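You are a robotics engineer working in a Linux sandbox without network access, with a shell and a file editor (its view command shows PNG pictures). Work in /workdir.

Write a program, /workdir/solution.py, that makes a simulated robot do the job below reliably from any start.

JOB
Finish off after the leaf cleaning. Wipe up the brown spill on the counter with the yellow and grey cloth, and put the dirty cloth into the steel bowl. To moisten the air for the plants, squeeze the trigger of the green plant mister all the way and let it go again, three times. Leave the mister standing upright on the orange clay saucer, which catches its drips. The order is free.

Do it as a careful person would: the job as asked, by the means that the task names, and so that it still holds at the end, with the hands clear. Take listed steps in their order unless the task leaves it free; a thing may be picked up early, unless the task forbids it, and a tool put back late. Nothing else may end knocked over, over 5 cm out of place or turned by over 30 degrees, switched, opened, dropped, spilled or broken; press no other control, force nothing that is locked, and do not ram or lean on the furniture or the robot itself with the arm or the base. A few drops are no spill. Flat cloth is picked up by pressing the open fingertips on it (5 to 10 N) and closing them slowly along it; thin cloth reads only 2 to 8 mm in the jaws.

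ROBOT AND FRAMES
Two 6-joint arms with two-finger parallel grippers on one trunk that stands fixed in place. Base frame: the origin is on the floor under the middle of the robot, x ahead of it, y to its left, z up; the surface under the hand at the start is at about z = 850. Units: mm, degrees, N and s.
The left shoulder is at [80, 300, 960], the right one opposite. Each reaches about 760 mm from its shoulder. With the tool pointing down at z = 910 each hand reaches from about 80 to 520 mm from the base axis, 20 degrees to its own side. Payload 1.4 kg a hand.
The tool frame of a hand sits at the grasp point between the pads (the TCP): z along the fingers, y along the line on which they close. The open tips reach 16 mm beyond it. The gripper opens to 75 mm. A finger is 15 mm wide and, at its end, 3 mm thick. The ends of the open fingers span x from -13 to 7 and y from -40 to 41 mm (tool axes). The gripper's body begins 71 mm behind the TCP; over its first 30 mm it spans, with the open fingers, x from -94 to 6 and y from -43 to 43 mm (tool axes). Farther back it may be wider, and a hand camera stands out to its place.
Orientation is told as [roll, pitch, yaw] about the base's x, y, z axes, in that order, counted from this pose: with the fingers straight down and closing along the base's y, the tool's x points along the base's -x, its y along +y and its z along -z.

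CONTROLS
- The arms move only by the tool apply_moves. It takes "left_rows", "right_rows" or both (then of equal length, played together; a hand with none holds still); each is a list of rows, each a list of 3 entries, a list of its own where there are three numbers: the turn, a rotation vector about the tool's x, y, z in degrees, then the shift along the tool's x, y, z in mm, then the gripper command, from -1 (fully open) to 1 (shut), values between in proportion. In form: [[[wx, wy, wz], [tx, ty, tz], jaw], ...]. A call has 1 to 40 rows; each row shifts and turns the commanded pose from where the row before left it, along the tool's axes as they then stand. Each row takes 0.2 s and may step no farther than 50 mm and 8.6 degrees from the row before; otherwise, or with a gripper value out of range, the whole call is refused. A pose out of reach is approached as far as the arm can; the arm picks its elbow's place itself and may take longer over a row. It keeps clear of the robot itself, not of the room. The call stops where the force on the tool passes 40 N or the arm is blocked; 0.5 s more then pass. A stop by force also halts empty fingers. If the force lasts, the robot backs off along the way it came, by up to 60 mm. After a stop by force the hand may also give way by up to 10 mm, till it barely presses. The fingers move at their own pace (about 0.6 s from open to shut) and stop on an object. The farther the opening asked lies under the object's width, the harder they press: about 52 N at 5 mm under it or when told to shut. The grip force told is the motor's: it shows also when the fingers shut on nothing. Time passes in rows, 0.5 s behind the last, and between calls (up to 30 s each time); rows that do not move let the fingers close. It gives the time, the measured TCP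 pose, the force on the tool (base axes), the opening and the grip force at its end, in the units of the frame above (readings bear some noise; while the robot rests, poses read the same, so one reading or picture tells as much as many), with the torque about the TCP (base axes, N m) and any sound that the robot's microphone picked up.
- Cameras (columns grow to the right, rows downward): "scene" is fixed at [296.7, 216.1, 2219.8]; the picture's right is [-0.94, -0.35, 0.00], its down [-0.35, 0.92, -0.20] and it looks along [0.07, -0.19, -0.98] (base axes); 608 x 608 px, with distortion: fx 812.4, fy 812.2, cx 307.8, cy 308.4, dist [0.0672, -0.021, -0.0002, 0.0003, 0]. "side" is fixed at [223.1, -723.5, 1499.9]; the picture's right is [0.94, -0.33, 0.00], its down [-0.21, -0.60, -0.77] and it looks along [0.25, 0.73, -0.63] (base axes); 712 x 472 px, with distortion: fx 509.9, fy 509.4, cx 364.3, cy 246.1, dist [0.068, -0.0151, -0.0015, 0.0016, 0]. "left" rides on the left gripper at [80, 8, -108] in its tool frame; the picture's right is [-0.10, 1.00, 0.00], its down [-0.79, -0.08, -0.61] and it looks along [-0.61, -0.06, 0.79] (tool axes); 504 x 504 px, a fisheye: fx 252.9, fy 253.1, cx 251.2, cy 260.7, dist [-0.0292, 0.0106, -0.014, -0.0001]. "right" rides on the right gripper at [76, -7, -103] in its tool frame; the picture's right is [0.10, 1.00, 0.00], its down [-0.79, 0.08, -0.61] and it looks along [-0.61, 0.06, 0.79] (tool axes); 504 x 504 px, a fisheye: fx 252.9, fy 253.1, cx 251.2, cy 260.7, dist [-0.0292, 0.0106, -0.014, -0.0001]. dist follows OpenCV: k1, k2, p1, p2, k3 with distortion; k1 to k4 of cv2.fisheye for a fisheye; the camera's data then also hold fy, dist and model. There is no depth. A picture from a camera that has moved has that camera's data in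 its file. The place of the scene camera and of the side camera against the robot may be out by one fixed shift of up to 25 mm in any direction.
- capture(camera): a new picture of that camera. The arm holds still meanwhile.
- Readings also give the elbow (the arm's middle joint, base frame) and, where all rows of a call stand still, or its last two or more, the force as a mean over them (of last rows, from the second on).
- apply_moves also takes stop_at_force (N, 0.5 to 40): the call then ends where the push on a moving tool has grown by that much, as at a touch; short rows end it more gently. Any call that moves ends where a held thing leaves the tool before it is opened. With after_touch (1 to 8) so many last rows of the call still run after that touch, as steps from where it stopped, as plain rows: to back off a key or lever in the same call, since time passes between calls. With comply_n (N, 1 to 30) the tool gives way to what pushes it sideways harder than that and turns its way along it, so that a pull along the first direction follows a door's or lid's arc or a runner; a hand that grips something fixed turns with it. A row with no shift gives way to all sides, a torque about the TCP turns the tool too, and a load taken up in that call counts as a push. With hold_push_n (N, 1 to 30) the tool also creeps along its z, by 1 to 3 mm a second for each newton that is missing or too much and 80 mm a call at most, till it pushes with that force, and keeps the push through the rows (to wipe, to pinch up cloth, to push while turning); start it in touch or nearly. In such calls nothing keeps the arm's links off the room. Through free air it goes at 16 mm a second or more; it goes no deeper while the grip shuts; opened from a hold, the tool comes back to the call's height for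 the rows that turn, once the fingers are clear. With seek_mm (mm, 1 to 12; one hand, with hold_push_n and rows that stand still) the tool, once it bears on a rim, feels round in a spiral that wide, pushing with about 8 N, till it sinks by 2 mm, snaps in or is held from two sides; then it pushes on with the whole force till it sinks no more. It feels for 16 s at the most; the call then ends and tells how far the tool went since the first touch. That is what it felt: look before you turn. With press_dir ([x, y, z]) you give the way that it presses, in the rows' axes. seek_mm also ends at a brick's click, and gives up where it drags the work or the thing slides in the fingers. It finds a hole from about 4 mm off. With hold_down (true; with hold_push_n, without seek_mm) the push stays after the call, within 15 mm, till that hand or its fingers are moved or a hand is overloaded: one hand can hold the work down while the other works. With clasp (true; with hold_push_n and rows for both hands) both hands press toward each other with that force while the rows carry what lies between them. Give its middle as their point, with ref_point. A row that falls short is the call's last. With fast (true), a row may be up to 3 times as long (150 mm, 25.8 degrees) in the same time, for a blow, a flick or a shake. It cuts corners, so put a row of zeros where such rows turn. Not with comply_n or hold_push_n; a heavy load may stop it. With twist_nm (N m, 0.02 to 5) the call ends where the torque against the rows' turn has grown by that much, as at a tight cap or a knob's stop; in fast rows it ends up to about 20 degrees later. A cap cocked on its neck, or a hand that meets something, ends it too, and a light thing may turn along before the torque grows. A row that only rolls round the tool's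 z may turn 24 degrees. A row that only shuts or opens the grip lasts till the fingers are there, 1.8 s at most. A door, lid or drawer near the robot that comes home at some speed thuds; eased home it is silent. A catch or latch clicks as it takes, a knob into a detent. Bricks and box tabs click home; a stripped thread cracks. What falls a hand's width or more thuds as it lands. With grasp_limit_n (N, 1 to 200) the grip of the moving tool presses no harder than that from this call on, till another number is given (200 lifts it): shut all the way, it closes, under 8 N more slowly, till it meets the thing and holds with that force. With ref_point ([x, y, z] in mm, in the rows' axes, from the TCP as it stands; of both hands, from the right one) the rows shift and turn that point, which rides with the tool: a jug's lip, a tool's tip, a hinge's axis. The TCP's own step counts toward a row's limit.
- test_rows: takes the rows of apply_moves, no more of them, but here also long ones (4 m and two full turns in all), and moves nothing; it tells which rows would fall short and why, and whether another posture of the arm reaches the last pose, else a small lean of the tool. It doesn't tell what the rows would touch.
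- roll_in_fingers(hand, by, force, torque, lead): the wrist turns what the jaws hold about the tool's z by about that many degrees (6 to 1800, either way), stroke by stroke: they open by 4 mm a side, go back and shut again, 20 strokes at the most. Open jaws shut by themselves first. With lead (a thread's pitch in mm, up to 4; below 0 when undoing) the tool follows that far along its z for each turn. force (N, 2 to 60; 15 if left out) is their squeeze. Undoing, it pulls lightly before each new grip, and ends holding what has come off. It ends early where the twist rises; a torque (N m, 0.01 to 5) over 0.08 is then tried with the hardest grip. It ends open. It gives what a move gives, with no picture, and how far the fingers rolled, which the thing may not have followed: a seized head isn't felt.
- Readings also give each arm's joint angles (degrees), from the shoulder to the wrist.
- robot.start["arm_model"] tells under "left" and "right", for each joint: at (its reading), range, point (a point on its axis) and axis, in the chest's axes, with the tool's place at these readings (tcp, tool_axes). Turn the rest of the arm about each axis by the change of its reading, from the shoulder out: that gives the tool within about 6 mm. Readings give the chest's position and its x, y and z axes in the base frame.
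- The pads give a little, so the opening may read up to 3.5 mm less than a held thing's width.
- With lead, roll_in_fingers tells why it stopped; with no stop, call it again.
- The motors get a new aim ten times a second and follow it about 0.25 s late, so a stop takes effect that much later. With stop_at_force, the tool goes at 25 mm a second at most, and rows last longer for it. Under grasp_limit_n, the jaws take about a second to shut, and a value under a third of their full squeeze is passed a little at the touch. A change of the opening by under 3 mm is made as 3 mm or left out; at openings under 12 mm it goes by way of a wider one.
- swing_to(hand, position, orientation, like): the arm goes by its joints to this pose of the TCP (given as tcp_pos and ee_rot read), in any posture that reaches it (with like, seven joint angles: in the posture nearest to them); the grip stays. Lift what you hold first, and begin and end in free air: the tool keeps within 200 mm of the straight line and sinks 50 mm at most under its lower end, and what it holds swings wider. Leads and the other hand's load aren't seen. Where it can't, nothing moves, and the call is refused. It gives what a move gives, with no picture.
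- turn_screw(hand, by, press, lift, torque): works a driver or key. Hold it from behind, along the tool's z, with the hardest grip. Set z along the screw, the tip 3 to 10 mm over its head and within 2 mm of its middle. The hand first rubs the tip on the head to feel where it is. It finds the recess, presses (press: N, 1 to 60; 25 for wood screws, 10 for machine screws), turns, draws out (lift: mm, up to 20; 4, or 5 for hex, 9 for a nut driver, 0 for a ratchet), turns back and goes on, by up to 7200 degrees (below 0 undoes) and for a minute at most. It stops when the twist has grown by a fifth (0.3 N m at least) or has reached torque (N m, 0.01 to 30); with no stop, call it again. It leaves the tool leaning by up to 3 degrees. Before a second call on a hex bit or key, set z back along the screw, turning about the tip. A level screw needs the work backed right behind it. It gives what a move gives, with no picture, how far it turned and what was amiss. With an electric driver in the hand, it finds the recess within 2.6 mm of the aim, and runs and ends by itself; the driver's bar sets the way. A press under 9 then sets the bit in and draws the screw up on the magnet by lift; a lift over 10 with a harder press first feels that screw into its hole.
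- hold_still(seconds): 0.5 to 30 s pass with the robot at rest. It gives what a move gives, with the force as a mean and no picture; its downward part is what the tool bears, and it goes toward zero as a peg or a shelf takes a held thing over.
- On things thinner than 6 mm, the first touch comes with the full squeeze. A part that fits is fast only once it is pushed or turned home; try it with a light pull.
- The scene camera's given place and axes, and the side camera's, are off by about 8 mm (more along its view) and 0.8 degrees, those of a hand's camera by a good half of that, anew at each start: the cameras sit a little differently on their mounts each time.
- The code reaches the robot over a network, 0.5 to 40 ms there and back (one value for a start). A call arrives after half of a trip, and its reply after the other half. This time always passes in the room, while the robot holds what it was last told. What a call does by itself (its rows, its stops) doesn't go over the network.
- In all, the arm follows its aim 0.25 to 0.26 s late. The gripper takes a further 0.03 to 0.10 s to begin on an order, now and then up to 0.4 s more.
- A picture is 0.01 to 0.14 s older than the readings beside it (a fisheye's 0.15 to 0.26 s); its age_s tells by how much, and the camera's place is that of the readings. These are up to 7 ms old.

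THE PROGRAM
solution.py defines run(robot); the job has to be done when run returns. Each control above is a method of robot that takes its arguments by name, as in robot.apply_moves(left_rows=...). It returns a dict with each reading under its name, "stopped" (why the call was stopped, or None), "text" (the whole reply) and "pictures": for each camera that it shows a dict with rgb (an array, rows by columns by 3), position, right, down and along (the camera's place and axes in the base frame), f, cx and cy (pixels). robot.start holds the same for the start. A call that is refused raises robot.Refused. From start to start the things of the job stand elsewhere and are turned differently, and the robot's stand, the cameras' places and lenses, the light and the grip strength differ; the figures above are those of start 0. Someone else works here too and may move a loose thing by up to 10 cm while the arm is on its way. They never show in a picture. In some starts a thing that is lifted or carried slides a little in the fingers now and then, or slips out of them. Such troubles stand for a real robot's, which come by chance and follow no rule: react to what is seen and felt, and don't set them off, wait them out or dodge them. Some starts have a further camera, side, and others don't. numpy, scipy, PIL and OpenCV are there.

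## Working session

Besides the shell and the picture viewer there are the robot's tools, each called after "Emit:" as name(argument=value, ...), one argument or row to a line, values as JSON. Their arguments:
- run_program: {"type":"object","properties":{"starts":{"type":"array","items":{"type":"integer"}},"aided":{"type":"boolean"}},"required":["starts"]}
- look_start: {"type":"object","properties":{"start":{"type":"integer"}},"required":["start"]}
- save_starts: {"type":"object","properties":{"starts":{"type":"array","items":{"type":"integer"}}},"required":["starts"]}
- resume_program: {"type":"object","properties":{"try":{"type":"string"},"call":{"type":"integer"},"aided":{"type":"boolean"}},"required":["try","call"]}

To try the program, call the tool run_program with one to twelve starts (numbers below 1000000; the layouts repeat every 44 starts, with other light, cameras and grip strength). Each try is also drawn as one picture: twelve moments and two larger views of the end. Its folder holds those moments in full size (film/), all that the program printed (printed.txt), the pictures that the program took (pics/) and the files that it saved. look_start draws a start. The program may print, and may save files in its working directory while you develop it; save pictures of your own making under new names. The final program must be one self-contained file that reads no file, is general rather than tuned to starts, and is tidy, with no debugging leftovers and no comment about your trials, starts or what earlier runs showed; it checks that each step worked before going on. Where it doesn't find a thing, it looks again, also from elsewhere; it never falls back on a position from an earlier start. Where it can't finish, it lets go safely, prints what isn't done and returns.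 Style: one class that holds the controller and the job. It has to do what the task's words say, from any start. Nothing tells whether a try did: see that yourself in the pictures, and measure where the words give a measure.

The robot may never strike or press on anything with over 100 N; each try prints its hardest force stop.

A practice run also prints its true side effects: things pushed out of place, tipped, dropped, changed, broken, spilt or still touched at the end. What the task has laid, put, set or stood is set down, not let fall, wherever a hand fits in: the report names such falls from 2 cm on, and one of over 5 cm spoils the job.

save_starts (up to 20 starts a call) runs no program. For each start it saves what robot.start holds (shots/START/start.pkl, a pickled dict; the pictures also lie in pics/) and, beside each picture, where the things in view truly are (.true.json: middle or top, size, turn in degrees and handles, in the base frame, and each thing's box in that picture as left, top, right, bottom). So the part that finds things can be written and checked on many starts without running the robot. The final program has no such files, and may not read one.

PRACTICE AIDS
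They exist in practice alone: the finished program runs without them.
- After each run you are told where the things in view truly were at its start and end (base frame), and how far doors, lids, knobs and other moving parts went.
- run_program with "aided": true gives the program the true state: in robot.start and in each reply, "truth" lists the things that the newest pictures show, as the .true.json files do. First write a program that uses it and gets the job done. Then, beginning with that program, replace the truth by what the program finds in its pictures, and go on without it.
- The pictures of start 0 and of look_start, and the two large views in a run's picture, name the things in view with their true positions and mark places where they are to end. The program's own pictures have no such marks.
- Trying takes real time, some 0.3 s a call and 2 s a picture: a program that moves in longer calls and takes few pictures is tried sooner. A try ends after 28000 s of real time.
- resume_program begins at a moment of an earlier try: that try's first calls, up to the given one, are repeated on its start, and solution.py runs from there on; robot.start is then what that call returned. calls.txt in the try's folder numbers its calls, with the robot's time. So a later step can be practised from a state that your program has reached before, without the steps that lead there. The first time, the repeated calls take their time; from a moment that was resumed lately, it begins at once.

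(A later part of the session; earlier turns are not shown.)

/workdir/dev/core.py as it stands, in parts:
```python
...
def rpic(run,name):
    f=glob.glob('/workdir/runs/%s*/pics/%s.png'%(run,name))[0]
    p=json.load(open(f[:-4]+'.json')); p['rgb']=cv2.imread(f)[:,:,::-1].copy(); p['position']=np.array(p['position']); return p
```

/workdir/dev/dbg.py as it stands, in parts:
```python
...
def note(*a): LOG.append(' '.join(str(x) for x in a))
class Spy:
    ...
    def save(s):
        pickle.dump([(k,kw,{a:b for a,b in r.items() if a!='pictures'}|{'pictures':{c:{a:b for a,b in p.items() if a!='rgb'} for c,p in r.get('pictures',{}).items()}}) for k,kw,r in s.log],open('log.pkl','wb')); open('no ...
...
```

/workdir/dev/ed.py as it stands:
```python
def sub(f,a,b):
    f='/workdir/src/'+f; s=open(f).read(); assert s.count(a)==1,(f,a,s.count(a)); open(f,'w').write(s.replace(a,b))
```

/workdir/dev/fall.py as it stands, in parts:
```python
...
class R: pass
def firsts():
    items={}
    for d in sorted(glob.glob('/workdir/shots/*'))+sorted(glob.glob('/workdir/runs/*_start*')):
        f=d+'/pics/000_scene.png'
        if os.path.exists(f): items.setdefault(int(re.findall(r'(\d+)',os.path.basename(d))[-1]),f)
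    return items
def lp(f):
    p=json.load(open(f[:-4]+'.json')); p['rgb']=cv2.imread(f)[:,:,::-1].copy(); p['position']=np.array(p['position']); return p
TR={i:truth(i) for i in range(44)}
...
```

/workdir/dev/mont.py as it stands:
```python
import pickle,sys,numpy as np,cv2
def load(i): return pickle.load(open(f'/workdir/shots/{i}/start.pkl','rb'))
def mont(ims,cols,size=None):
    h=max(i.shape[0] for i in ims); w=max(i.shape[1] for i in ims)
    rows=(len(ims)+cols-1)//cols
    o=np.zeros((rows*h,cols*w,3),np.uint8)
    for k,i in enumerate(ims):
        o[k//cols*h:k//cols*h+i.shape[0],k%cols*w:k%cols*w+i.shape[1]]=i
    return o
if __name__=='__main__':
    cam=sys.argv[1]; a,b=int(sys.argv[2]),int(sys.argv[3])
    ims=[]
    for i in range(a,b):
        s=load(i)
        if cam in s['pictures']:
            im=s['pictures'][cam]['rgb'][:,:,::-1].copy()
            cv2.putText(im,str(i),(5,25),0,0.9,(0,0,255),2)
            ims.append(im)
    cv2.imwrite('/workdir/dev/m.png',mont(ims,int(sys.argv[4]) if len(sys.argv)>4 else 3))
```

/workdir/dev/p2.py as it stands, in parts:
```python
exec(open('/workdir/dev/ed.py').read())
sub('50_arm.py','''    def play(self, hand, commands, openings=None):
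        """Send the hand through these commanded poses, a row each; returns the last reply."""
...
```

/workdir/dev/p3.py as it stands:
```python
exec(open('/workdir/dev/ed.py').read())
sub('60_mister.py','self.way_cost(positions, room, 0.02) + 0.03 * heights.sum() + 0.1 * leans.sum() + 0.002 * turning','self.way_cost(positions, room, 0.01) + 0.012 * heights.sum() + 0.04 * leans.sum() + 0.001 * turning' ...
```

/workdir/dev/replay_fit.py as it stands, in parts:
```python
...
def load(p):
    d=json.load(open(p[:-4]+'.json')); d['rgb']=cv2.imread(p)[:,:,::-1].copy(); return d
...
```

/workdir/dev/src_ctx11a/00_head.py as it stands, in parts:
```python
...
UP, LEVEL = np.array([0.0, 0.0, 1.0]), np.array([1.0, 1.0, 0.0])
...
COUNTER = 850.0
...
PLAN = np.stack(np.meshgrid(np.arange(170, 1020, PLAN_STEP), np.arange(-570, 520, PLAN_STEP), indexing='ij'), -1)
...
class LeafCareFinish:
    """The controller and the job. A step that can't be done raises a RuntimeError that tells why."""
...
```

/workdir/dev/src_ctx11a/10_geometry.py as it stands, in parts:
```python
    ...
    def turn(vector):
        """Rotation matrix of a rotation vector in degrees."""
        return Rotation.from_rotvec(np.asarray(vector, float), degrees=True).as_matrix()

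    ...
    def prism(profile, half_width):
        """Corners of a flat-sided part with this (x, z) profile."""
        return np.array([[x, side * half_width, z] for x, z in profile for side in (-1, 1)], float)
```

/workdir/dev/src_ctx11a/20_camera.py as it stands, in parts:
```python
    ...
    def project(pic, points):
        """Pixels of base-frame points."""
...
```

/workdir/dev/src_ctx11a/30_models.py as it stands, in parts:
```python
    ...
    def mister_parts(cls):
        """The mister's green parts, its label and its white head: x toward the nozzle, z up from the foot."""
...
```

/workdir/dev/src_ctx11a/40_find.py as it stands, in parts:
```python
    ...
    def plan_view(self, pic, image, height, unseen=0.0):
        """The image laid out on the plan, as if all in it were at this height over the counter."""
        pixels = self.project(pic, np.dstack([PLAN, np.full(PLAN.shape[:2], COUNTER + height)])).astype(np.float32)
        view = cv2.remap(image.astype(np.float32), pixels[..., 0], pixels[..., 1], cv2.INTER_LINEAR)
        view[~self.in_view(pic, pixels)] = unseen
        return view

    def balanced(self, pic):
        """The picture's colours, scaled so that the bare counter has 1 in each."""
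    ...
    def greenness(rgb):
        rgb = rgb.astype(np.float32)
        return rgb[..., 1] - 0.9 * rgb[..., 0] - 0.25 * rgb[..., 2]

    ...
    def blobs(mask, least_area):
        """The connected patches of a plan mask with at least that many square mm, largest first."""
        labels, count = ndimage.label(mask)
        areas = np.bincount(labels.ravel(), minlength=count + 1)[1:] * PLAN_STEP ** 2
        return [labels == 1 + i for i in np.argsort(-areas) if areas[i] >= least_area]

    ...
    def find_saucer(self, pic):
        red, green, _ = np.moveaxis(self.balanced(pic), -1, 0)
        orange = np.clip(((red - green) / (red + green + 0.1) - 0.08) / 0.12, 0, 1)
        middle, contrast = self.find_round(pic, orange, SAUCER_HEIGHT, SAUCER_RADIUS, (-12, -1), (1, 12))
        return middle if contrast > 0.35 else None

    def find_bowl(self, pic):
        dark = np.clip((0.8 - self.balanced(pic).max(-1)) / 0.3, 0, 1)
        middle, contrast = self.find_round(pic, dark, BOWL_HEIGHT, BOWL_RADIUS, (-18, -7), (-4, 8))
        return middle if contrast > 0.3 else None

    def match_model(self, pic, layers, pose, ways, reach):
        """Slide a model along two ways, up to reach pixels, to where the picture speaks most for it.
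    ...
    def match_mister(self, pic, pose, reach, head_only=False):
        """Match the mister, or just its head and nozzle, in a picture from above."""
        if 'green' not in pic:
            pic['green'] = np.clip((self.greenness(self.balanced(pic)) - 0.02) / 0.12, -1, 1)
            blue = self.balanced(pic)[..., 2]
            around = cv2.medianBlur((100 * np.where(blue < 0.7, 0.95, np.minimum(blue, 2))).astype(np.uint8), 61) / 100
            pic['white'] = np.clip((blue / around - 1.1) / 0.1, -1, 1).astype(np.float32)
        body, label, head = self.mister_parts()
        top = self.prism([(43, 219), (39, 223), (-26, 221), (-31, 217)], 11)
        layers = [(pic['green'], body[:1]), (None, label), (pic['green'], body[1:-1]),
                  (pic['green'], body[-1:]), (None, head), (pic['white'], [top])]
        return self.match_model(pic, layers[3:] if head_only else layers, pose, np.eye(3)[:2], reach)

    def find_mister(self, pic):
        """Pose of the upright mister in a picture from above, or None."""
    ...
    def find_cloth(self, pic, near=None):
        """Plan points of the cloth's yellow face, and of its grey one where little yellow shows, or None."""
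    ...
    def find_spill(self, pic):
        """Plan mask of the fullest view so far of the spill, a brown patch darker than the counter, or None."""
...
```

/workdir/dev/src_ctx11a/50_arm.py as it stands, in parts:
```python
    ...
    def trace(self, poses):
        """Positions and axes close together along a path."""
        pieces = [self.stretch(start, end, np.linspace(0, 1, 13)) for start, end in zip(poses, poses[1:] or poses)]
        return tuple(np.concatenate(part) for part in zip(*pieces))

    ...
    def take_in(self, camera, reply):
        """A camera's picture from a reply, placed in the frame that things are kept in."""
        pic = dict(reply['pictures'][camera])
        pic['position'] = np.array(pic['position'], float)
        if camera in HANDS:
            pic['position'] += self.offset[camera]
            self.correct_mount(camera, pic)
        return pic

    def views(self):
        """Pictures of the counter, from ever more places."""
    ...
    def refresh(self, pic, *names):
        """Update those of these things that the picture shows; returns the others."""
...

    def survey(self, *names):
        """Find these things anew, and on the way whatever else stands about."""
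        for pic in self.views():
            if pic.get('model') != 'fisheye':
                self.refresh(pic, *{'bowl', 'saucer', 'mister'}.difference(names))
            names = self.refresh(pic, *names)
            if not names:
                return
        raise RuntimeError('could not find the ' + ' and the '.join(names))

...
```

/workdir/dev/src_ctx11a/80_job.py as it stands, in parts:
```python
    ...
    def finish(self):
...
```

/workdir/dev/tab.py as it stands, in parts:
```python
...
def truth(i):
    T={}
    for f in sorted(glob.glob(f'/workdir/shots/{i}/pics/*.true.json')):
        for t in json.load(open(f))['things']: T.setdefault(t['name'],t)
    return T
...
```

```bash
cd /workdir && cat src/70_cloth.py; cat dev/core.py dev/fall.py dev/b.sh dev/final.sh
```

```text
    # ---------------------------------------------------------------- the cloth

    def cloth_middle(self):
        return np.r_[self.cloth.mean(0), COUNTER]

    def choose_pinch(self, hand, middle, tilts=(10, 20, 30, 35), near=None):
        """Merit, tilt and yaw of the best pinch there: closing along the cloth's length, and at a yaw near that one."""
        short = np.linalg.eigh(np.cov(self.cloth.T))[1][:, 0]
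        across = np.degrees(np.arctan2(short[1], short[0]))
        choices = []
        for tilt, yaw in itertools.product(tilts, self.bearing(hand, middle) + np.arange(-90, 91, 10)):
            way = [self.tool_pose(middle + height * UP, tilt, yaw) for height in (CLOTH_HOVER, CLOTH_TOUCH)]
            skew = abs((yaw - across + 90) % 180 - 90)
            cost = 0.1 * skew + 0.1 * tilt + (0 if near is None else 0.1 * abs(yaw - near))
            choices.append((self.ease(hand, way) - cost, tilt, yaw))
        return max(choices)

    def plan_pinch(self, hand, **wishes):
        """Merit, tilt, yaw and place of the best pinch, which is as near to the cloth's middle as the arm allows."""
        middle = self.cloth_middle()
        plans = [(*self.choose_pinch(hand, middle, **wishes), middle)]
        if plans[0][0] < 15:
            for reach, angle in itertools.product((25, 50), range(0, 360, 45)):
                place = middle + self.turn(angle * UP) @ [reach, 0, 0]
                if (np.linalg.norm(self.cloth - place[:2], axis=1) < 20).sum() * PLAN_STEP ** 2 > 1100:
                    merit, tilt, yaw = self.choose_pinch(hand, place, **wishes)
                    plans.append((merit - 0.15 * reach, tilt, yaw, place))
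        return max(plans, key=lambda plan: plan[0])

    def press(self, hand, force, pose):
        """Press down at a pose with this force, or with as much of it as the arm can without seeming blocked."""
        shifts = self.jacobian(hand, pose)[:3]
        give = np.linalg.norm(shifts @ (SOFTNESS * shifts[2]))
        self.bear(hand, -min(force, 0.85 * LONGEST_LAG / give), pose, step=7)

    def pinch_cloth(self, hand, **wishes):
        """Press the open fingertips on the cloth and shut them; returns the pose there, or None."""
        self.opening[hand] = FULL_OPENING
        for _ in range(5):
            merit, tilt, yaw, planned = self.plan_pinch(hand, **wishes)
            way = self.clear_way(hand, self.tool_pose(planned + CLOTH_HOVER * UP, tilt, yaw))
            if merit < -5 or way is None:
                return None
            if not self.follow(hand, way):
                continue
            pic = self.look(hand)
            self.refresh(pic, 'spill')
            seen = self.find_cloth(pic, near=planned)
            if seen is None:
                return None
            self.cloth = seen
            merit, tilt, yaw, place = self.plan_pinch(hand, tilts=(tilt,), near=yaw)
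            position, axes = self.tool_pose(place + CLOTH_TOUCH * UP, tilt, yaw)
            note('   cloth by hand', place - planned, len(self.cloth), merit, tilt, yaw)
            if (np.linalg.norm(place - planned) < 35
                    and self.ease(hand, [self.pose(hand), (position + 25 * UP, axes)]) > min(merit, 20) - 8):
                break
        else:
            return None
        self.settle(hand, (position + 25 * UP, axes), within=4, tries=2, step=20)
        self.press(hand, PINCH_FORCE / 2, (position, axes))
        position[2] = self.pose(hand)[0][2]
        for _ in range(3):
            self.press(hand, PINCH_FORCE, (position, axes))
            note('   pressed', self.pose(hand)[0] - position, position, self.load[hand], self.lag(hand))
            if self.set_opening(hand, 0, rows=12, rest=2):
                break
            self.opening[hand] = self.readings[hand + '_opening']
        note('   pinched', self.readings[hand + '_opening'], self.pose(hand)[0] - position)
        if self.holding_cloth(hand):
            return position, axes
        self.let_go_cloth(hand)
        return None

    def holding_cloth(self, hand):
        return self.readings[hand + '_opening'] > 1.2

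    def let_go_cloth(self, hand, rise=CLOTH_HOVER):
        self.trim[hand][:] = 0
        position, axes = self.pose(hand)
        self.bear(hand, 0.0, (position, axes))
        self.set_opening(hand, 50, rows=4, rest=1)
        self.move(hand, (np.r_[position[:2], max(position[2], COUNTER + rise)], axes), step=20)

    def plan_wipe(self, hand, spread=25):
        """Merit, tilt, yaw, start and far ends of three strokes that fan out over the whole spill."""
        points = np.c_[PLAN[self.spill], np.full(self.spill.sum(), COUNTER + CLOTH_TOUCH)]
        middle = (points.min(0) + points.max(0)) / 2
        plans = []
        for tilt, yaw in itertools.product((25, 35), range(-120, -29, 10) if hand == LEFT else range(30, 121, 10)):
            ahead, aside = self.turn(yaw * UP).T[:2]
            far = ((points - middle) @ ahead).max()
            ends, lacking = [], 0
            for lane in (0, -spread, spread):
                for short in range(0, 121, 10):
                    end = middle + lane * aside + (far - short) * ahead
                    if self.ease(hand, [self.tool_pose(end, tilt, yaw)]) >= 22:
                        break
                ends.append(end)
                lacking += short / 3
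            start = middle - 130 * ahead
            merit = self.ease(hand, [self.tool_pose(start, tilt, yaw)]) - 0.5 * lacking - 0.5 * abs(abs(yaw) - 90)
            plans.append((merit, tilt, yaw, start, ends))
        return max(plans, key=lambda plan: plan[0])

    def drag(self, hand, height, tilt, yaw, *places):
        """Slide the pinched cloth through these places; tells whether it is still held."""
        self.move(hand, *(self.tool_pose([*place[:2], height], tilt, yaw) for place in places), step=20)
        return self.holding_cloth(hand)

    def spill_left(self, pic):
        """How many square mm of the spill's place look brown, and how many are hidden."""
        brown = self.brownness(pic)
        place = ndimage.binary_dilation(self.spill, iterations=4)
        around = ndimage.binary_dilation(self.spill, iterations=16) & ~place & np.isfinite(brown)
        level = np.median(brown[around]) if around.any() else 0.0
        seen = ndimage.binary_erosion(np.isfinite(brown), iterations=2)
        left, hidden = (brown > level + 0.035) & seen & place, self.spill & ~seen
        return left.sum() * PLAN_STEP ** 2, hidden.sum() * PLAN_STEP ** 2

    def hand_over_place(self, hand, tilt, yaw):
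        """Where this hand can leave the cloth so that the other one reaches it, about as far in as it lay."""
        def merit(place):
            beyond = place + 20 * self.unit((place - self.base[self.other(hand)]) * LEVEL)
            reach = min(self.ease(hand, [self.tool_pose(place + CLOTH_TOUCH * UP, tilt, yaw)]),
                        self.choose_pinch(self.other(hand), beyond, tilts=(20, 35))[0])
            return reach + 0.1 * min(np.linalg.norm(place - self.bowl), 280) - abs(place - middle) @ [0.1, 0.03, 0]

        middle = np.array([np.clip(self.cloth_middle()[0], 420, 520), 0, COUNTER])
        return max((middle + [x, y, 0] for x in (-60, -30, 0) for y in range(-90, 121, 30)), key=merit)

    def wipe_strokes(self, hand, pinch):
        """Slide the pinched cloth over the spill, lane by lane; tells whether the spill is gone."""
        height = pinch[0][2]
        self.press(hand, WIPE_FORCE, pinch)
        for spread in (25, 45, 35):
            for lane in range(3):
                self.refresh(self.look('scene'), 'bowl')
                _, tilt, yaw, start, ends = self.plan_wipe(hand, spread)
                if not self.drag(hand, height, tilt, yaw, start, ends[lane], start):
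                    return False
            if not self.drag(hand, height, tilt, yaw, start - self.turn(yaw * UP) @ [50, 0, 0]):
                return False
            if self.spill_gone('scene'):
                self.drag(hand, height, tilt, yaw, self.hand_over_place(hand, tilt, yaw))
                return True
        return False

    def spill_gone(self, camera):
        brown, hidden = self.spill_left(self.look(camera))
        return brown < 40 and hidden < 0.25 * self.spill.sum() * PLAN_STEP ** 2

    def wipe(self):
        self.refresh(self.look('scene'), 'spill')
        if self.spill is None:
            self.survey('spill')
        for _ in range(5):
            self.survey('cloth', 'bowl')
            hand = self.other(self.bowl_hand())
            _, tilt, yaw, _, _ = self.plan_wipe(hand)
            pinch = self.pinch_cloth(hand, tilts=(tilt,), near=yaw)
            wiped = pinch is not None and self.wipe_strokes(hand, pinch)
            if pinch is not None:
                self.let_go_cloth(hand)
                wiped = wiped or self.spill_gone(hand)
            self.park(hand)
            if wiped:
                return
        raise RuntimeError('the spill is not wiped up')

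    def bowl_way(self, hand):
        """The best way down into the bowl: its merit and its poses."""
        ways = []
        bearing = self.bearing(hand, self.bowl)
        for tilt, shift, low in itertools.product((0, 8, 16, 24, 32), range(-20, 41, 10), (45, 55, 65, 80)):
            place = self.bowl + self.turn(bearing * UP) @ [shift, 0, 0]
            way = [self.tool_pose(self.bowl + CLOTH_CLEAR * UP, 70, bearing),
                   self.tool_pose(place + 200 * UP, 42, bearing),
                   self.tool_pose(place + 130 * UP, max(tilt, 15), bearing),
                   self.tool_pose(place + low * UP, tilt, bearing)]
            ways.append((self.ease(hand, way[-1:], enough=32) - 0.3 * low - 0.05 * abs(shift), way))
        ways = sorted(ways, key=lambda way: -way[0])[:12]
        return max(((merit + self.ease(hand, way, enough=25), way) for merit, way in ways), key=lambda way: way[0])

    def cloth_in_bowl(self):
        """Whether the cloth shows through the bowl's mouth and nowhere else."""
        eye = np.array(self.robot.start['pictures']['scene']['position'])
        at_rim = self.cloth + (eye[:2] - self.cloth) * (BOWL_HEIGHT - 10) / (eye[2] - COUNTER - 10)
        return np.mean(np.linalg.norm(at_rim - self.bowl[:2], axis=1) < BOWL_RADIUS) > 0.98

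    def carry_cloth(self, hand, pinch):
        """Lift the pinched cloth, lower it into the bowl and let it go there."""
        position, axes = pinch
        self.bear(hand, CLOTH_WEIGHT, (position + 40 * UP, axes))
        if not self.holding_cloth(hand):
            return self.let_go_cloth(hand)
        raised = [max(position[0], self.bowl[0] - 20), position[1], COUNTER + CLOTH_CLEAR]
        self.move(hand, self.tool_pose(raised, 75, self.yaw_of(axes)), step=25)
        for _ in range(3):
            self.refresh(self.look('scene'), 'bowl')
            way = self.bowl_way(hand)[1]
            if not self.holding_cloth(hand) or np.linalg.norm(way[0][0] - self.pose(hand)[0]) < 20:
                break
            self.move(hand, way[0], step=25)
        if not self.holding_cloth(hand):
            return self.set_opening(hand, FULL_OPENING)
        self.move(hand, *way[1:], step=20)
        self.let_go_cloth(hand, rise=0)
        self.move(hand, *way[2:0:-1], step=25)

    def pass_cloth(self, hand):
        """Slide the cloth with this hand to where the other one reaches it."""
        pinch = self.pinch_cloth(hand)
        if pinch is not None:
            tilt, yaw = self.tilt_of(pinch[1]), self.yaw_of(pinch[1])
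            self.press(hand, WIPE_FORCE, pinch)
            self.drag(hand, pinch[0][2], tilt, yaw, self.hand_over_place(hand, tilt, yaw))
            self.let_go_cloth(hand)
        self.park(hand)

    def stow_cloth(self):
        for _ in range(6):
            self.survey('cloth', 'bowl')
            if self.cloth_in_bowl():
                return
            hand = self.bowl_hand()
            pinch = self.pinch_cloth(hand) if self.plan_pinch(hand)[0] >= 3 else None
            if pinch is not None:
                self.carry_cloth(hand, pinch)
            self.park(hand)
            if pinch is None:
                self.pass_cloth(self.other(hand))
        raise RuntimeError('the cloth is not in the bowl')

import sys,glob; sys.path.insert(0,'/workdir/dev')
from mont import *; from tab import truth
exec(''.join(open(f).read() for f in sorted(glob.glob('/workdir/src/*.py'))))
note=print
np.set_printoptions(precision=1,suppress=True,linewidth=200)
def overlay(J,pic,parts,pose,others=(),S=2,im=None,col=(0,0,255)):
    if im is None: im=cv2.resize(pic['rgb'][:,:,::-1],None,fx=S,fy=S,interpolation=cv2.INTER_CUBIC)
    o,A=pose; pts,_=J.silhouette((pic['position']-o)@A,parts,[(p-o)@A for p in others],2.0)
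    for u in J.project(pic,pts@A.T+o): cv2.circle(im,tuple(((u+.5)*S*8-4).astype(int)),5,col,-1,cv2.LINE_AA,3)
    return im
import json
def rpic(run,name):
    f=glob.glob('/workdir/runs/%s*/pics/%s.png'%(run,name))[0]
    p=json.load(open(f[:-4]+'.json')); p['rgb']=cv2.imread(f)[:,:,::-1].copy(); p['position']=np.array(p['position']); return p
exec(open('/workdir/dev/core.py').read())
import os,re,pickle
from multiprocessing import Pool
class R: pass
def firsts():
    items={}
    for d in sorted(glob.glob('/workdir/shots/*'))+sorted(glob.glob('/workdir/runs/*_start*')):
        f=d+'/pics/000_scene.png'
        if os.path.exists(f): items.setdefault(int(re.findall(r'(\d+)',os.path.basename(d))[-1]),f)
    return items
def lp(f):
    p=json.load(open(f[:-4]+'.json')); p['rgb']=cv2.imread(f)[:,:,::-1].copy(); p['position']=np.array(p['position']); return p
TR={i:truth(i) for i in range(44)}
def one(a):
    s,f=a
    r=R(); r.start=load(0); J=LeafCareFinish(r); p=lp(f); T=TR[s%44]
    c=lambda n:np.array(T[n]['centre'][:2])
    o={'s':s}
    b,sa,m,cl,sp=J.find_bowl(p),J.find_saucer(p),J.find_mister(p),J.find_cloth(p),J.find_spill(p)
    o['bowl']=None if b is None else b[:2]-c('steel mixing bowl')
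    o['saucer']=None if sa is None else sa[:2]-c('plant saucer')
    o['mister']=None if m is None else m[0][:2]-c('plant mister')
    o['yaw']=None if m is None else np.degrees(np.arctan2(m[1][1,0],m[1][0,0]))
    o['cloth']=None if cl is None else cl.mean(0)-c('microfibre cloth')
    o['clotha']=None if cl is None else len(cl)*6.25
    o['spill']=None if sp is None else PLAN[sp].mean(0)-c('microfibre cloth')
    o['spilla']=None if sp is None else sp.sum()*6.25
    J.mister=m; lv=J.find_leaves(p); o['leaf']=None if lv is None else (lv==0).sum()*6.25
    bv=J.plan_view(p,J.balanced(p),0); br=J.brownness(p)
    brown = ndimage.binary_opening(br > 0.06) & (PLAN[..., 0] > 300)
    o['cand']=[(q.sum()*6.25,PLAN[q].mean(0)-c('microfibre cloth'),bv[q].mean(0)) for q in J.blobs(ndimage.binary_opening(brown, iterations=3), 300)]
    o['counter']=(p['rgb'].astype(float)/np.maximum(J.balanced(p),1e-3))[300,300]
    return o
if __name__=='__main__':
    cv2.setNumThreads(1)
    with Pool(os.cpu_count()) as P: O=P.map(one,sorted(firsts().items()))
    pickle.dump(O,open('/workdir/dev/fall.pkl','wb'))
    print(len(O))
    for k in ('bowl','saucer','mister','cloth','spill','yaw','clotha','spilla','leaf'):
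        v=[(o['s'],o[k]) for o in O if o[k] is not None]
        a=np.array([x for _,x in v]); med=np.median(a,0)
        d=np.abs(a-med) if a.ndim==1 else np.linalg.norm(a-med,axis=1)
        print(k,'missing',[o['s'] for o in O if o[k] is None],'median',med,'worst',[(v[i][0],np.round(v[i][1])) for i in np.argsort(-d)[:6]])
#!/bin/sh
cd /workdir; cat src/[0-8]*.py dev/dbg.py ${1:-dev/e.py} > solution.py; python -m py_compile solution.py
#!/bin/sh
cd /workdir; cat src/*.py | grep -v "note(" | grep -v "self.dbg" > solution.py; python -m py_compile solution.py
```

```bash
cd /workdir && nproc && cat > dev/fm.py <<'EOF'
exec(open('/workdir/dev/fall.py').read().split("def one(a)")[0])
def parts(J,p,pose):
    """mean evidence under green / white layers"""
    body,label,head=J.mister_parts()
    top = J.prism([(43, 219), (39, 223), (-26, 221), (-31, 217)], 11)
    g=J.match_model(p,[(p['green'], body[:1]), (None, label), (p['green'], body[1:-1]),(p['green'], body[-1:]), (None, head), (None, [top])],pose,np.eye(3)[:2],0)[1]
    w=J.match_model(p,[(p['white'],[top])],pose,np.eye(3)[:2],0)[1]
    h=J.match_mister(p,pose,0,head_only=True)[1]
    return g,w,h
def best(J,pic):
    green = J.plan_view(pic, J.greenness(J.balanced(pic)), 100) > 0.1
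    out=[]
    for blob in J.blobs(green, 600)[:3]:
        matches = [J.match_mister(pic, (np.r_[PLAN[blob].mean(0), COUNTER], J.turn(yaw * UP)), 25) for yaw in range(0, 360, 12)]
        foot, axes = max(matches, key=lambda match: match[0])[2]
        out.append(max((J.match_mister(pic, (foot, J.turn(yaw * UP) @ axes), 5) for yaw in range(-10, 11, 2)), key=lambda match: match[0]))
    return out
def one(a):
    s,f=a
    r=R(); r.start=load(0); J=LeafCareFinish(r); p=lp(f); T=TR[s%44]
    c=np.array(T['plant mister']['centre'][:2])
    o=dict(s=s,true=None,false=[])
    for tot,sh,pose in best(J,p):
        if np.linalg.norm(pose[0][:2]-c)<50:
            if o['true'] is None or sh>o['true'][0]: o['true']=(sh,)+parts(J,p,pose); o['err']=pose[0][:2]-c; o['yaw']=np.degrees(np.arctan2(pose[1][1,0],pose[1][0,0]))-T['plant mister']['turn'] if 'turn' in T['plant mister'] else None
        else: o['false'].append((sh,)+parts(J,p,pose))
    o['counter']=(p['rgb'].astype(float)/np.maximum(J.balanced(p),1e-3))[300,300]
    return o
if __name__=='__main__':
    cv2.setNumThreads(1)
    with Pool(os.cpu_count()) as P: O=P.map(one,sorted(firsts().items()))
    np.set_printoptions(precision=2)
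    print(len(O),TR[0]['plant mister'])
    print('none',[o['s'] for o in O if o['true'] is None])
    O=[o for o in O if o['true']]
    for o in sorted(O,key=lambda o:o['true'][0])[:20]: print(o['s'],np.array(o['true']),o['err'].round(),o['yaw'],o['counter'].round())
    print('pct',np.percentile([o['true'] for o in O],[0,1,5,50,95],axis=0))
    F=sorted([(f,o['s']) for o in O for f in o['false']],reverse=True)
    print(len(F)); 
    for f,s in F[:10]: print(s,np.array(f))
EOF
OMP_NUM_THREADS=1 python dev/fm.py
```

```text
2
314 {'name': 'plant mister', 'centre': [660.0, 90.0, 931.0], 'size': [66.0, 66.0, 162.0], 'yaw': -90.0, 'tilt': 0, 'foot_top_z': [850.0, 1012.0], 'box': [66, 356, 168, 482]}
none []
1035 [ 0.45  0.79 -0.15 -0.01] [ 7. -8.] None [251. 245. 226.]
54 [0.73 0.61 0.95 0.87] [-1.  0.] None [166. 163. 158.]
1019 [0.77 0.72 0.85 0.82] [ 12. -13.] None [182. 178. 170.]
16 [0.77 0.69 0.92 0.85] [20.  2.] None [176. 175. 169.]
3093 [0.77 0.7  0.89 0.83] [ 19. -15.] None [208. 203. 198.]
1018 [0.77 0.68 0.93 0.85] [18.  9.] None [223. 216. 200.]
39 [0.77 0.65 0.96 0.89] [14. 15.] None [185. 178. 173.]
1012 [0.77 0.72 0.9  0.84] [  4. -29.] None [151. 151. 152.]
83 [0.78 0.67 0.96 0.89] [12. -6.] None [195. 192. 188.]
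9 [0.78 0.7  0.94 0.88] [26.  1.] None [193. 188. 183.]
3013 [0.78 0.71 0.93 0.86] [ 20. -14.] None [184. 179. 177.]
32 [0.78 0.69 0.91 0.86] [16.  6.] None [186. 175. 167.]
3 [0.78 0.69 0.93 0.88] [-6.  3.] None [182. 175. 165.]
80 [0.78 0.68 0.95 0.89] [0. 1.] None [155. 155. 153.]
3062 [0.78 0.69 0.93 0.88] [ 3. 11.] None [198. 195. 186.]
3041 [0.79 0.71 0.96 0.88] [ 15. -13.] None [93. 90. 87.]
66 [0.79 0.72 0.91 0.85] [-10.   0.] None [170. 163. 155.]
3119 [0.79 0.68 0.96 0.89] [12. -7.] None [173. 170. 165.]
3078 [0.79 0.72 0.94 0.9 ] [-3. -5.] None [196. 186. 177.]
40 [0.79 0.69 0.94 0.88] [7. 2.] None [206. 206. 203.]
pct [[ 0.45  0.61 -0.15 -0.01]
 [ 0.77  0.67  0.85  0.82]
 [ 0.79  0.69  0.9   0.85]
 [ 0.82  0.75  0.96  0.9 ]
 [ 0.85  0.79  0.98  0.93]]
171
3123 [0.44 0.66 0.   0.02]
3098 [ 0.41  0.63 -0.    0.  ]
3089 [0.4  0.57 0.   0.04]
70 [ 0.39  0.59 -0.    0.  ]
3125 [ 0.39  0.55 -0.    0.04]
1038 [ 0.38  0.57  0.   -0.  ]
3126 [ 0.37  0.57 -0.04 -0.02]
253 [0.37 0.54 0.   0.05]
26 [ 0.37  0.57  0.   -0.  ]
3010 [ 0.37  0.53  0.   -0.01]
```

```bash
cd /workdir && cat > dev/t1.py <<'EOF'
exec(open('/workdir/dev/core.py').read())
import pickle
O=pickle.load(open('dev/fall.pkl','rb'))
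v=sorted([(o['counter'].max(),o['s'],o['counter'].round()) for o in O],key=lambda a:-a[0])
for a in v[:15]: print(a)
print(np.percentile([a[0] for a in v],[0,1,5,25,50,75,95,99]))
class R: pass
r=R(); r.start=load(0); J=LeafCareFinish(r)
p=rpic('062_start1035','001_scene')
J.find_mister(p)
c=np.array(truth(1035%44)['plant mister']['centre'])
u=J.project(p,c+[0,0,60]).astype(int)
x0,y0=max(0,u[0]-90),max(0,u[1]-90)
crop=p['rgb'][y0:y0+180,x0:x0+180]
big=lambda im:cv2.resize(im,None,fx=3,fy=3,interpolation=cv2.INTER_NEAREST)
b=np.clip((crop[...,2].astype(float)-200)*255/55,0,255).astype(np.uint8)
g=np.clip((crop[...,1].astype(float)-200)*255/55,0,255).astype(np.uint8)
cv2.imwrite('dev/m.png',np.hstack([big(crop[:,:,::-1]),big(np.dstack([b]*3)),big(np.dstack([g]*3))]))
EOF
python dev/t1.py
```

```text
(np.float64(237.1615337341576), 3126, array([237., 236., 218.]))
(np.float64(222.5988785948027), 1018, array([223., 216., 200.]))
(np.float64(217.6052219642986), 3107, array([218., 204., 187.]))
(np.float64(213.18793455021643), 3150, array([213., 211., 204.]))
(np.float64(212.36955396258992), 3092, array([212., 212., 204.]))
(np.float64(209.47987803581958), 3080, array([209., 203., 197.]))
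(np.float64(209.1043315673733), 3048, array([209., 203., 191.]))
(np.float64(207.74638272750684), 3093, array([208., 203., 198.]))
(np.float64(206.30636929621213), 40, array([206., 206., 203.]))
(np.float64(205.6266864940925), 3023, array([206., 204., 202.]))
(np.float64(205.2548236319816), 3043, array([205., 181., 160.]))
(np.float64(203.64564941314617), 3111, array([204., 193., 183.]))
(np.float64(202.16430928124208), 11, array([202., 191., 175.]))
(np.float64(201.73911112315218), 3105, array([202., 199., 188.]))
(np.float64(200.65176315833165), 55, array([201., 194., 186.]))
[ 92.8 136.1 144.8 158.2 168.2 178.3 198.  213.1]
```

View /workdir/dev/m.png

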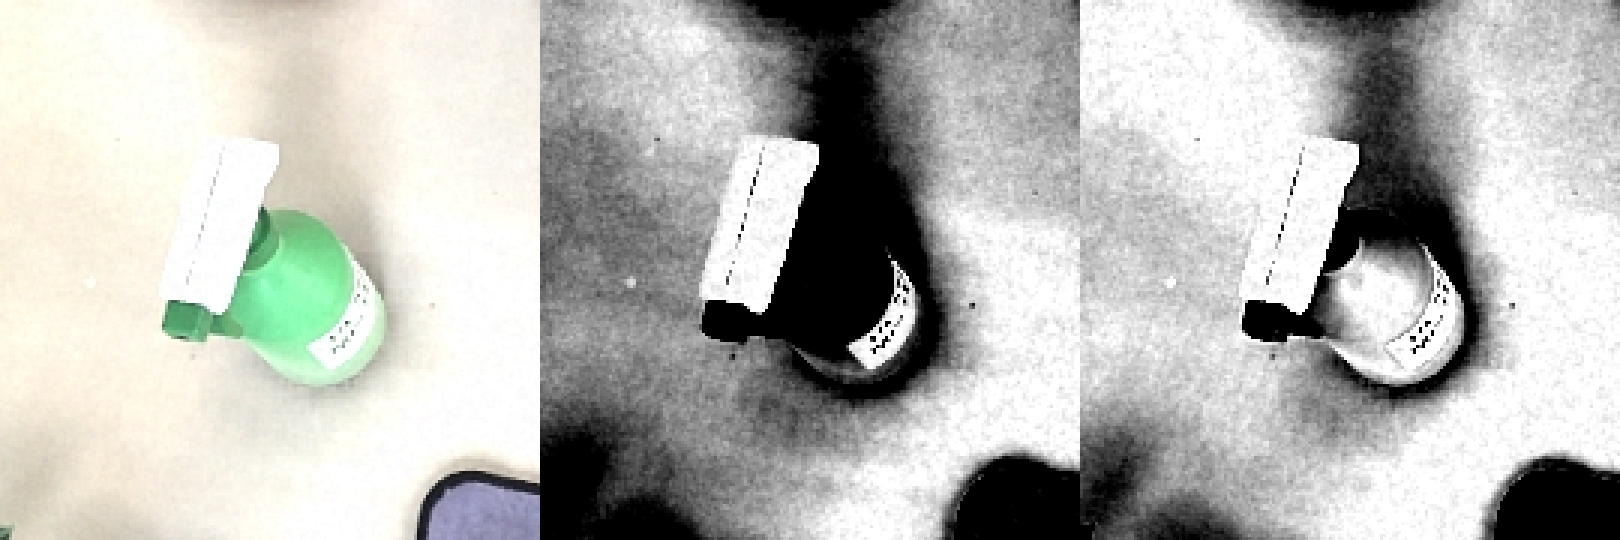

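```bash
cd /workdir && python - <<'EOF'
exec(open('/workdir/dev/ed.py').read())
sub('40_find.py', """            pic['white'] = np.clip((blue / around - 1.1) / 0.1, -1, 1).astype(np.float32)
""", """            # In a very bright picture the head can't be much brighter than the counter.
            step = np.clip(0.4 * (blue.max() - around), 0.01, 0.1 * around)
            pic['white'] = np.clip((blue - around) / step - 1, -1, 1).astype(np.float32)
""")
sub('50_arm.py', """        pic = dict(reply['pictures'][camera])
""", """        pic = dict(reply['pictures'][camera], camera=camera)
""")
sub('50_arm.py', """    def survey(self, *names):
        \"\"\"Find these things anew, and on the way whatever else stands about.\"\"\"
        for pic in self.views():
            if pic.get('model') != 'fisheye':
                self.refresh(pic, *{'bowl', 'saucer', 'mister'}.difference(names))
""", """    def align(self, pic):
        \"\"\"Shift another camera so that it shows the saucer where the scene camera does.\"\"\"
        seen = self.find_saucer(pic)
        if seen is not None and self.saucer is not None and np.linalg.norm(self.saucer - seen) < 70:
            pic['position'] += self.saucer - seen

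    def survey(self, *names):
        \"\"\"Find these things anew, and on the way whatever else stands about.\"\"\"
        for pic in self.views():
            if pic['camera'] == 'scene':
                self.refresh(pic, *{'bowl', 'saucer', 'mister'}.difference(names))
            else:
                self.align(pic)
""")
EOF
OMP_NUM_THREADS=1 python dev/fm.py
```

```text
314 {'name': 'plant mister', 'centre': [660.0, 90.0, 931.0], 'size': [66.0, 66.0, 162.0], 'yaw': -90.0, 'tilt': 0, 'foot_top_z': [850.0, 1012.0], 'box': [66, 356, 168, 482]}
none []
54 [0.73 0.61 0.95 0.87] [-1.  0.] None [166. 163. 158.]
1019 [0.77 0.72 0.85 0.82] [ 12. -13.] None [182. 178. 170.]
16 [0.77 0.69 0.92 0.85] [20.  2.] None [176. 175. 169.]
3093 [0.77 0.7  0.89 0.83] [ 19. -15.] None [208. 203. 198.]
1018 [0.77 0.68 0.93 0.85] [18.  9.] None [223. 216. 200.]
39 [0.77 0.65 0.96 0.89] [14. 15.] None [185. 178. 173.]
1012 [0.77 0.72 0.9  0.84] [  4. -29.] None [151. 151. 152.]
83 [0.78 0.67 0.96 0.89] [12. -6.] None [195. 192. 188.]
9 [0.78 0.7  0.94 0.88] [26.  1.] None [193. 188. 183.]
3013 [0.78 0.71 0.93 0.86] [ 20. -14.] None [184. 179. 177.]
32 [0.78 0.69 0.91 0.86] [16.  6.] None [186. 175. 167.]
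3 [0.78 0.69 0.93 0.88] [-6.  3.] None [182. 175. 165.]
80 [0.78 0.68 0.95 0.89] [0. 1.] None [155. 155. 153.]
3062 [0.78 0.69 0.93 0.88] [ 3. 11.] None [198. 195. 186.]
3041 [0.79 0.71 0.96 0.88] [ 15. -13.] None [93. 90. 87.]
66 [0.79 0.72 0.91 0.85] [-10.   0.] None [170. 163. 155.]
3119 [0.79 0.68 0.96 0.89] [12. -7.] None [173. 170. 165.]
3078 [0.79 0.72 0.94 0.9 ] [-3. -5.] None [196. 186. 177.]
3120 [0.79 0.72 0.95 0.88] [19. 16.] None [157. 156. 157.]
85 [0.79 0.71 0.97 0.9 ] [-1.  7.] None [165. 159. 145.]
pct [[0.73 0.61 0.85 0.81]
 [0.77 0.67 0.85 0.82]
 [0.79 0.69 0.9  0.85]
 [0.82 0.75 0.96 0.9 ]
 [0.85 0.79 0.98 0.93]]
171
3123 [0.44 0.66 0.   0.02]
3098 [ 0.41  0.63 -0.    0.  ]
3089 [0.4  0.57 0.   0.04]
70 [ 0.39  0.59 -0.    0.  ]
3125 [ 0.39  0.55 -0.    0.04]
1038 [ 0.38  0.57  0.   -0.  ]
3126 [ 0.37  0.57 -0.04 -0.02]
253 [0.37 0.54 0.   0.05]
26 [ 0.37  0.57  0.   -0.  ]
3010 [ 0.37  0.53  0.   -0.01]
```

```bash
cd /workdir && cat > dev/fg.py <<'EOF'
exec(open('/workdir/dev/fall.py').read().split("def one(a)")[0])
LEVELS=[float(a) for a in sys.argv[1:]] or [60,230,250,270,290]
def finds(p):
    r=R(); r.start=START; J=LeafCareFinish(r)
    b,sa,m,cl,sp=J.find_bowl(p),J.find_saucer(p),J.find_mister(p),J.find_cloth(p),J.find_spill(p)
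    f=lambda v,g:None if v is None else g(v)
    return J,dict(bowl=f(b,lambda b:b[:2]),saucer=f(sa,lambda b:b[:2]),mister=f(m,lambda m:m[0][:2]),nozzle=f(m,lambda m:57*m[1][:2,0]),cloth=f(cl,lambda c:c.mean(0)),spill=f(sp,lambda s:PLAN[s].mean(0)),area=f(sp,lambda s:np.array([np.sqrt(s.sum()*6.25)])))
START=load(0)
def one(a):
    s,f=a; p=lp(f); J,ref=finds(p)
    top=(p['rgb'].astype(float)/np.maximum(J.balanced(p),1e-3))[300,300].max()
    out={}
    rng=np.random.default_rng(s)
    for L in LEVELS:
        q=lp(f); im=q['rgb']*(L/top)
        im=np.minimum(im,250)+rng.normal(0,3,im.shape)
        q['rgb']=np.clip(im,0,255).astype(np.uint8)
        o=finds(q)[1]
        out[L]={k:(-1 if ref[k] is None else 999 if o[k] is None else np.linalg.norm(o[k]-ref[k])) for k in o}
    return s,out
if __name__=='__main__':
    cv2.setNumThreads(1)
    items=[a for a in sorted(firsts().items()) if 3000<=a[0]<3044]
    with Pool(2) as P: O=P.map(one,items)
    for L in LEVELS:
        print('level',L)
        for k in O[0][1][L]:
            v=np.array([o[L][k] for _,o in O])
            print('  ',k,'missing',(v==999).sum(),'off>8',[(s,round(o[L][k])) for s,o in O if 8<o[L][k]<999][:8],'median %.1f'%np.median(v[v<999]) if (v<999).any() else '')
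EOF
OMP_NUM_THREADS=1 python dev/fg.py
```

```text
level 60
   bowl missing 0 off>8 [] median 0.0
   saucer missing 0 off>8 [] median 0.0
   mister missing 0 off>8 [] median 0.3
   nozzle missing 0 off>8 [] median 0.0
   cloth missing 0 off>8 [] median 0.3
   spill missing 0 off>8 [] median 0.3
   area missing 0 off>8 [] median 0.3
level 230
   bowl missing 0 off>8 [] median 0.0
   saucer missing 0 off>8 [] median 0.0
   mister missing 0 off>8 [] median 0.2
   nozzle missing 0 off>8 [] median 0.0
   cloth missing 0 off>8 [(3002, 18), (3005, 12), (3007, 16), (3013, 12), (3019, 13), (3030, 13), (3031, 8), (3038, 12)] median 3.4
   spill missing 0 off>8 [] median 0.2
   area missing 0 off>8 [] median 1.1
level 250
   bowl missing 0 off>8 [] median 0.0
   saucer missing 0 off>8 [] median 0.0
   mister missing 1 off>8 [] median 0.5
   nozzle missing 1 off>8 [] median 0.0
   cloth missing 0 off>8 [(3002, 70), (3003, 23), (3004, 27), (3005, 38), (3007, 80), (3010, 20), (3011, 15), (3013, 44)] median 8.6
   spill missing 0 off>8 [] median 0.2
   area missing 0 off>8 [] median 0.8
level 270
   bowl missing 0 off>8 [] median 0.4
   saucer missing 0 off>8 [] median 0.0
   mister missing 19 off>8 [] median 0.8
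   nozzle missing 19 off>8 [] median 2.0
   cloth missing 0 off>8 [(3001, 9), (3002, 74), (3003, 37), (3004, 84), (3005, 67), (3007, 83), (3010, 36), (3011, 24)] median 16.2
   spill missing 0 off>8 [] median 0.3
   area missing 0 off>8 [] median 1.3
level 290
   bowl missing 0 off>8 [] median 0.6
   saucer missing 0 off>8 [] median 0.0
   mister missing 36 off>8 [] median 1.5
   nozzle missing 36 off>8 [] median 1.0
   cloth missing 0 off>8 [(3001, 11), (3002, 83), (3003, 80), (3004, 58), (3005, 73), (3007, 84), (3009, 17), (3010, 49)] median 31.3
   spill missing 3 off>8 [(3018, 279)] median 0.3
   area missing 3 off>8 [(3018, 22)] median 1.3
```

```bash
cd /workdir && cat dev/e.py dev/dbg.py dev/x_sp.py; for s in 3000 3001 3002 3003 3004 3005 3006 3007 3008 3009 3010 3011; do echo -n "$s:$((s%44)):"; ls shots/$s/pics | grep -c side.png; done
```

```text
def run(robot):
    import time
    S=Spy(robot); J=LeafCareFinish(S); t=time.process_time()
    trace(J,S,'sight_mister approach_mister enclose_mister squeeze grip_mister hoist carry_way let_go_mister on_saucer staging_place pinch_cloth plan_wipe spill_left bowl_way hand_over_place cloth_in_bowl attempt'.split())
    try: J.finish()
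    finally:
        S.save()
        print('calls',S.n,'t',J.readings['time_s'],'cpu %.0f'%(time.process_time()-t),'clicks',sum('click' in r.get('text','') for _,_,r in S.log),'stops',[(i+1,r['stopped'][:30]) for i,(_,_,r) in enumerate(S.log) if r.get('stopped')][:4],'reach',[i+1 for i,(_,_,r) in enumerate(S.log) if 'out of reach' in r.get('text','')][:6],'heard',[(i+1,l[7:30]) for i,(_,_,r) in enumerate(S.log) for l in r.get('text','').split('\n') if l.startswith('heard') and 'click' not in l])

import pickle
np.set_printoptions(precision=1,suppress=True,linewidth=200)
LOG=[]
def note(*a): LOG.append(' '.join(str(x) for x in a))
class Spy:
    def __init__(s,robot):
        s.r=robot; s.start=robot.start; s.Refused=robot.Refused; s.T={}; s.n=0; s.k=0; s.tr(robot.start); s.log=[]
    def tr(s,r):
        for t in r.get('truth',[]): s.T[t['name']]=t
    def __getattr__(s,k):
        f=getattr(s.r,k)
        def g(**kw):
            r=f(**kw); s.n+=1; s.tr(r); s.log.append((k,kw,r))
            extra=[l[:100] for l in r.get('text','').split('\n') if l.startswith(('heard','stopped')) or 'out of reach' in l]
            if extra or r.get('stopped'): note('   #%d'%s.n,r.get('stopped'),extra)
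            return r
        return g
    def mis(s):
        m=s.T['plant mister']; return 'true %s yaw %s tilt %s trig %s'%(m['centre'],m['yaw'],m['tilt'],s.T['trigger of the mister']['now'])
    def save(s):
        pickle.dump([(k,kw,{a:b for a,b in r.items() if a!='pictures'}|{'pictures':{c:{a:b for a,b in p.items() if a!='rgb'} for c,p in r.get('pictures',{}).items()}}) for k,kw,r in s.log],open('log.pkl','wb')); open('notes.txt','w').write('\n'.join(LOG)+'\n')
def draw(J,name):
    pic,share,strength,(o,A),hidden=J.dbg; G,Lb,W=J.mister_parts(); S=2
    im=cv2.resize(pic['rgb'][:,:,::-1],None,fx=S,fy=S,interpolation=cv2.INTER_CUBIC)
    for parts,oth,O,B,col in ((G+Lb+W,[(p-o)@A for p in hidden],o,A,(0,0,255)),(hidden[:4],[],np.zeros(3),np.eye(3),(255,255,0))):
        pts,_=J.silhouette((pic['position']-O)@B,parts,oth,2.5)
        for u in J.project(pic,pts@B.T+O): cv2.circle(im,tuple(((u+.5)*S*8-4).astype(int)),6,col,-1,cv2.LINE_AA,3)
    cv2.imwrite('fit_%s.png'%name,im[:800,250:750])
def trace(J,S,names):
    def fmt(v):
        if isinstance(v,tuple) and len(v)==2 and getattr(v[1],'shape',0)==(3,3): return '%s/%s'%(v[0],J.turn_vector(v[1]))
        if isinstance(v,(tuple,list)): return '('+' '.join(fmt(x) for x in v[:4])+')'
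        if isinstance(v,(float,np.floating)): return '%.1f'%v
        if isinstance(v,dict): return '.'
        if isinstance(v,np.ndarray) and v.size>9: return 'arr'
        return str(v)
    for n in names:
        def wrap(n,f):
            def g(*a,**k):
                r=f(*a,**k)
                if n=='sight_mister':
                    S.k+=1; draw(J,'%02d'%S.k); P,R=J.pose(a[0]); o,A=J.dbg[3]
                    note('#%d'%S.n,'fit',S.k,a[0][0],'%.2f'%J.dbg[1],'foot',o,'rot',J.turn_vector(A@J.turn(-90*UP)),'edge',A.T@(P+R@EDGE_POINT-o),'op',J.readings[a[0]+'_opening'],S.mis() if S.T else '')
                else: note('#%d'%S.n,n,*[fmt(x) for x in a if isinstance(x,str)],'->',fmt(r))
                return r
            return g
        setattr(J,n,wrap(n,getattr(J,n)))

def run(robot):
    S=Spy(robot); J=LeafCareFinish(S)
    trace(J,S,'pinch_cloth spill_left attempt'.split())
    gone=J.spill_gone
    def forced(camera):
        r=gone(camera); print('gone',camera,r,J.spill_left(J.look(camera)),J.spill.sum()*6.25)
        return r and camera!='scene'
    J.spill_gone=forced
    try:
        for hand in HANDS: J.take_in(hand, S.start)
        J.refresh(J.look('scene'), 'spill', 'cloth', 'mister', 'leaves','bowl','saucer')
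        for hand in HANDS: J.park(hand)
        print(J.attempt(J.wipe)); print(J.attempt(J.stow_cloth))
    finally: S.save()
3000:8:1
3001:9:1
3002:10:1
3003:11:1
3004:12:1
3005:13:1
3006:14:1
3007:15:1
3008:16:1
3009:17:1
3010:18:1
3011:19:1
```

```bash
cd /workdir && n=0; for d in shots/*; do [ -f $d/pics/000_side.png ] || n=$((n+1)); done; echo "no side: $n of $(ls shots | wc -l)"; cat > dev/x_blind.py <<'EOF'

def run(robot):
    import time
    S=Spy(robot); J=LeafCareFinish(S); t=time.process_time()
    seed=int(abs(robot.start['left_tcp_pos'][0])*10)
    if seed%2: S.start=dict(S.start,pictures={k:v for k,v in S.start['pictures'].items() if k!='side'})
    print('side' in S.start['pictures'])
    look=J.look; gain=[]
    def bright(camera):
        p=look(camera)
        if camera=='scene':
            if not gain: gain.append(295/(p['rgb'].astype(float)/np.maximum(J.balanced(dict(p)),1e-3))[300,300].max())
            p['rgb']=np.minimum(p['rgb']*gain[0],252).astype(np.uint8)
        return p
    J.look=bright
    fm=J.find_mister
    def find(p):
        r=fm(p); note('#%d find_mister'%S.n,p['camera'],None if r is None else r[0]); return r
    J.find_mister=find
    trace(J,S,'sight_mister approach_mister enclose_mister squeeze grip_mister hoist carry_way let_go_mister on_saucer staging_place pinch_cloth plan_wipe spill_left bowl_way hand_over_place cloth_in_bowl attempt'.split())
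    try: J.finish()
    finally:
        S.save()
        print('calls',S.n,'t',J.readings['time_s'])
EOF
sh dev/b.sh dev/x_blind.py; python - <<'EOF'
import pickle,glob
for s in range(3000,3012):
    st=pickle.load(open(f'/workdir/shots/{s}/start.pkl','rb')); print(s,s%44,int(abs(st['left_tcp_pos'][0])*10)%2,end=' | ')
EOF
```

```text
no side: 0 of 224
3000 8 1 | 3001 9 0 | 3002 10 0 | 3003 11 0 | 3004 12 1 | 3005 13 1 | 3006 14 0 | 3007 15 0 | 3008 16 0 | 3009 17 0 | 3010 18 1 | 3011 19 0 | 
```

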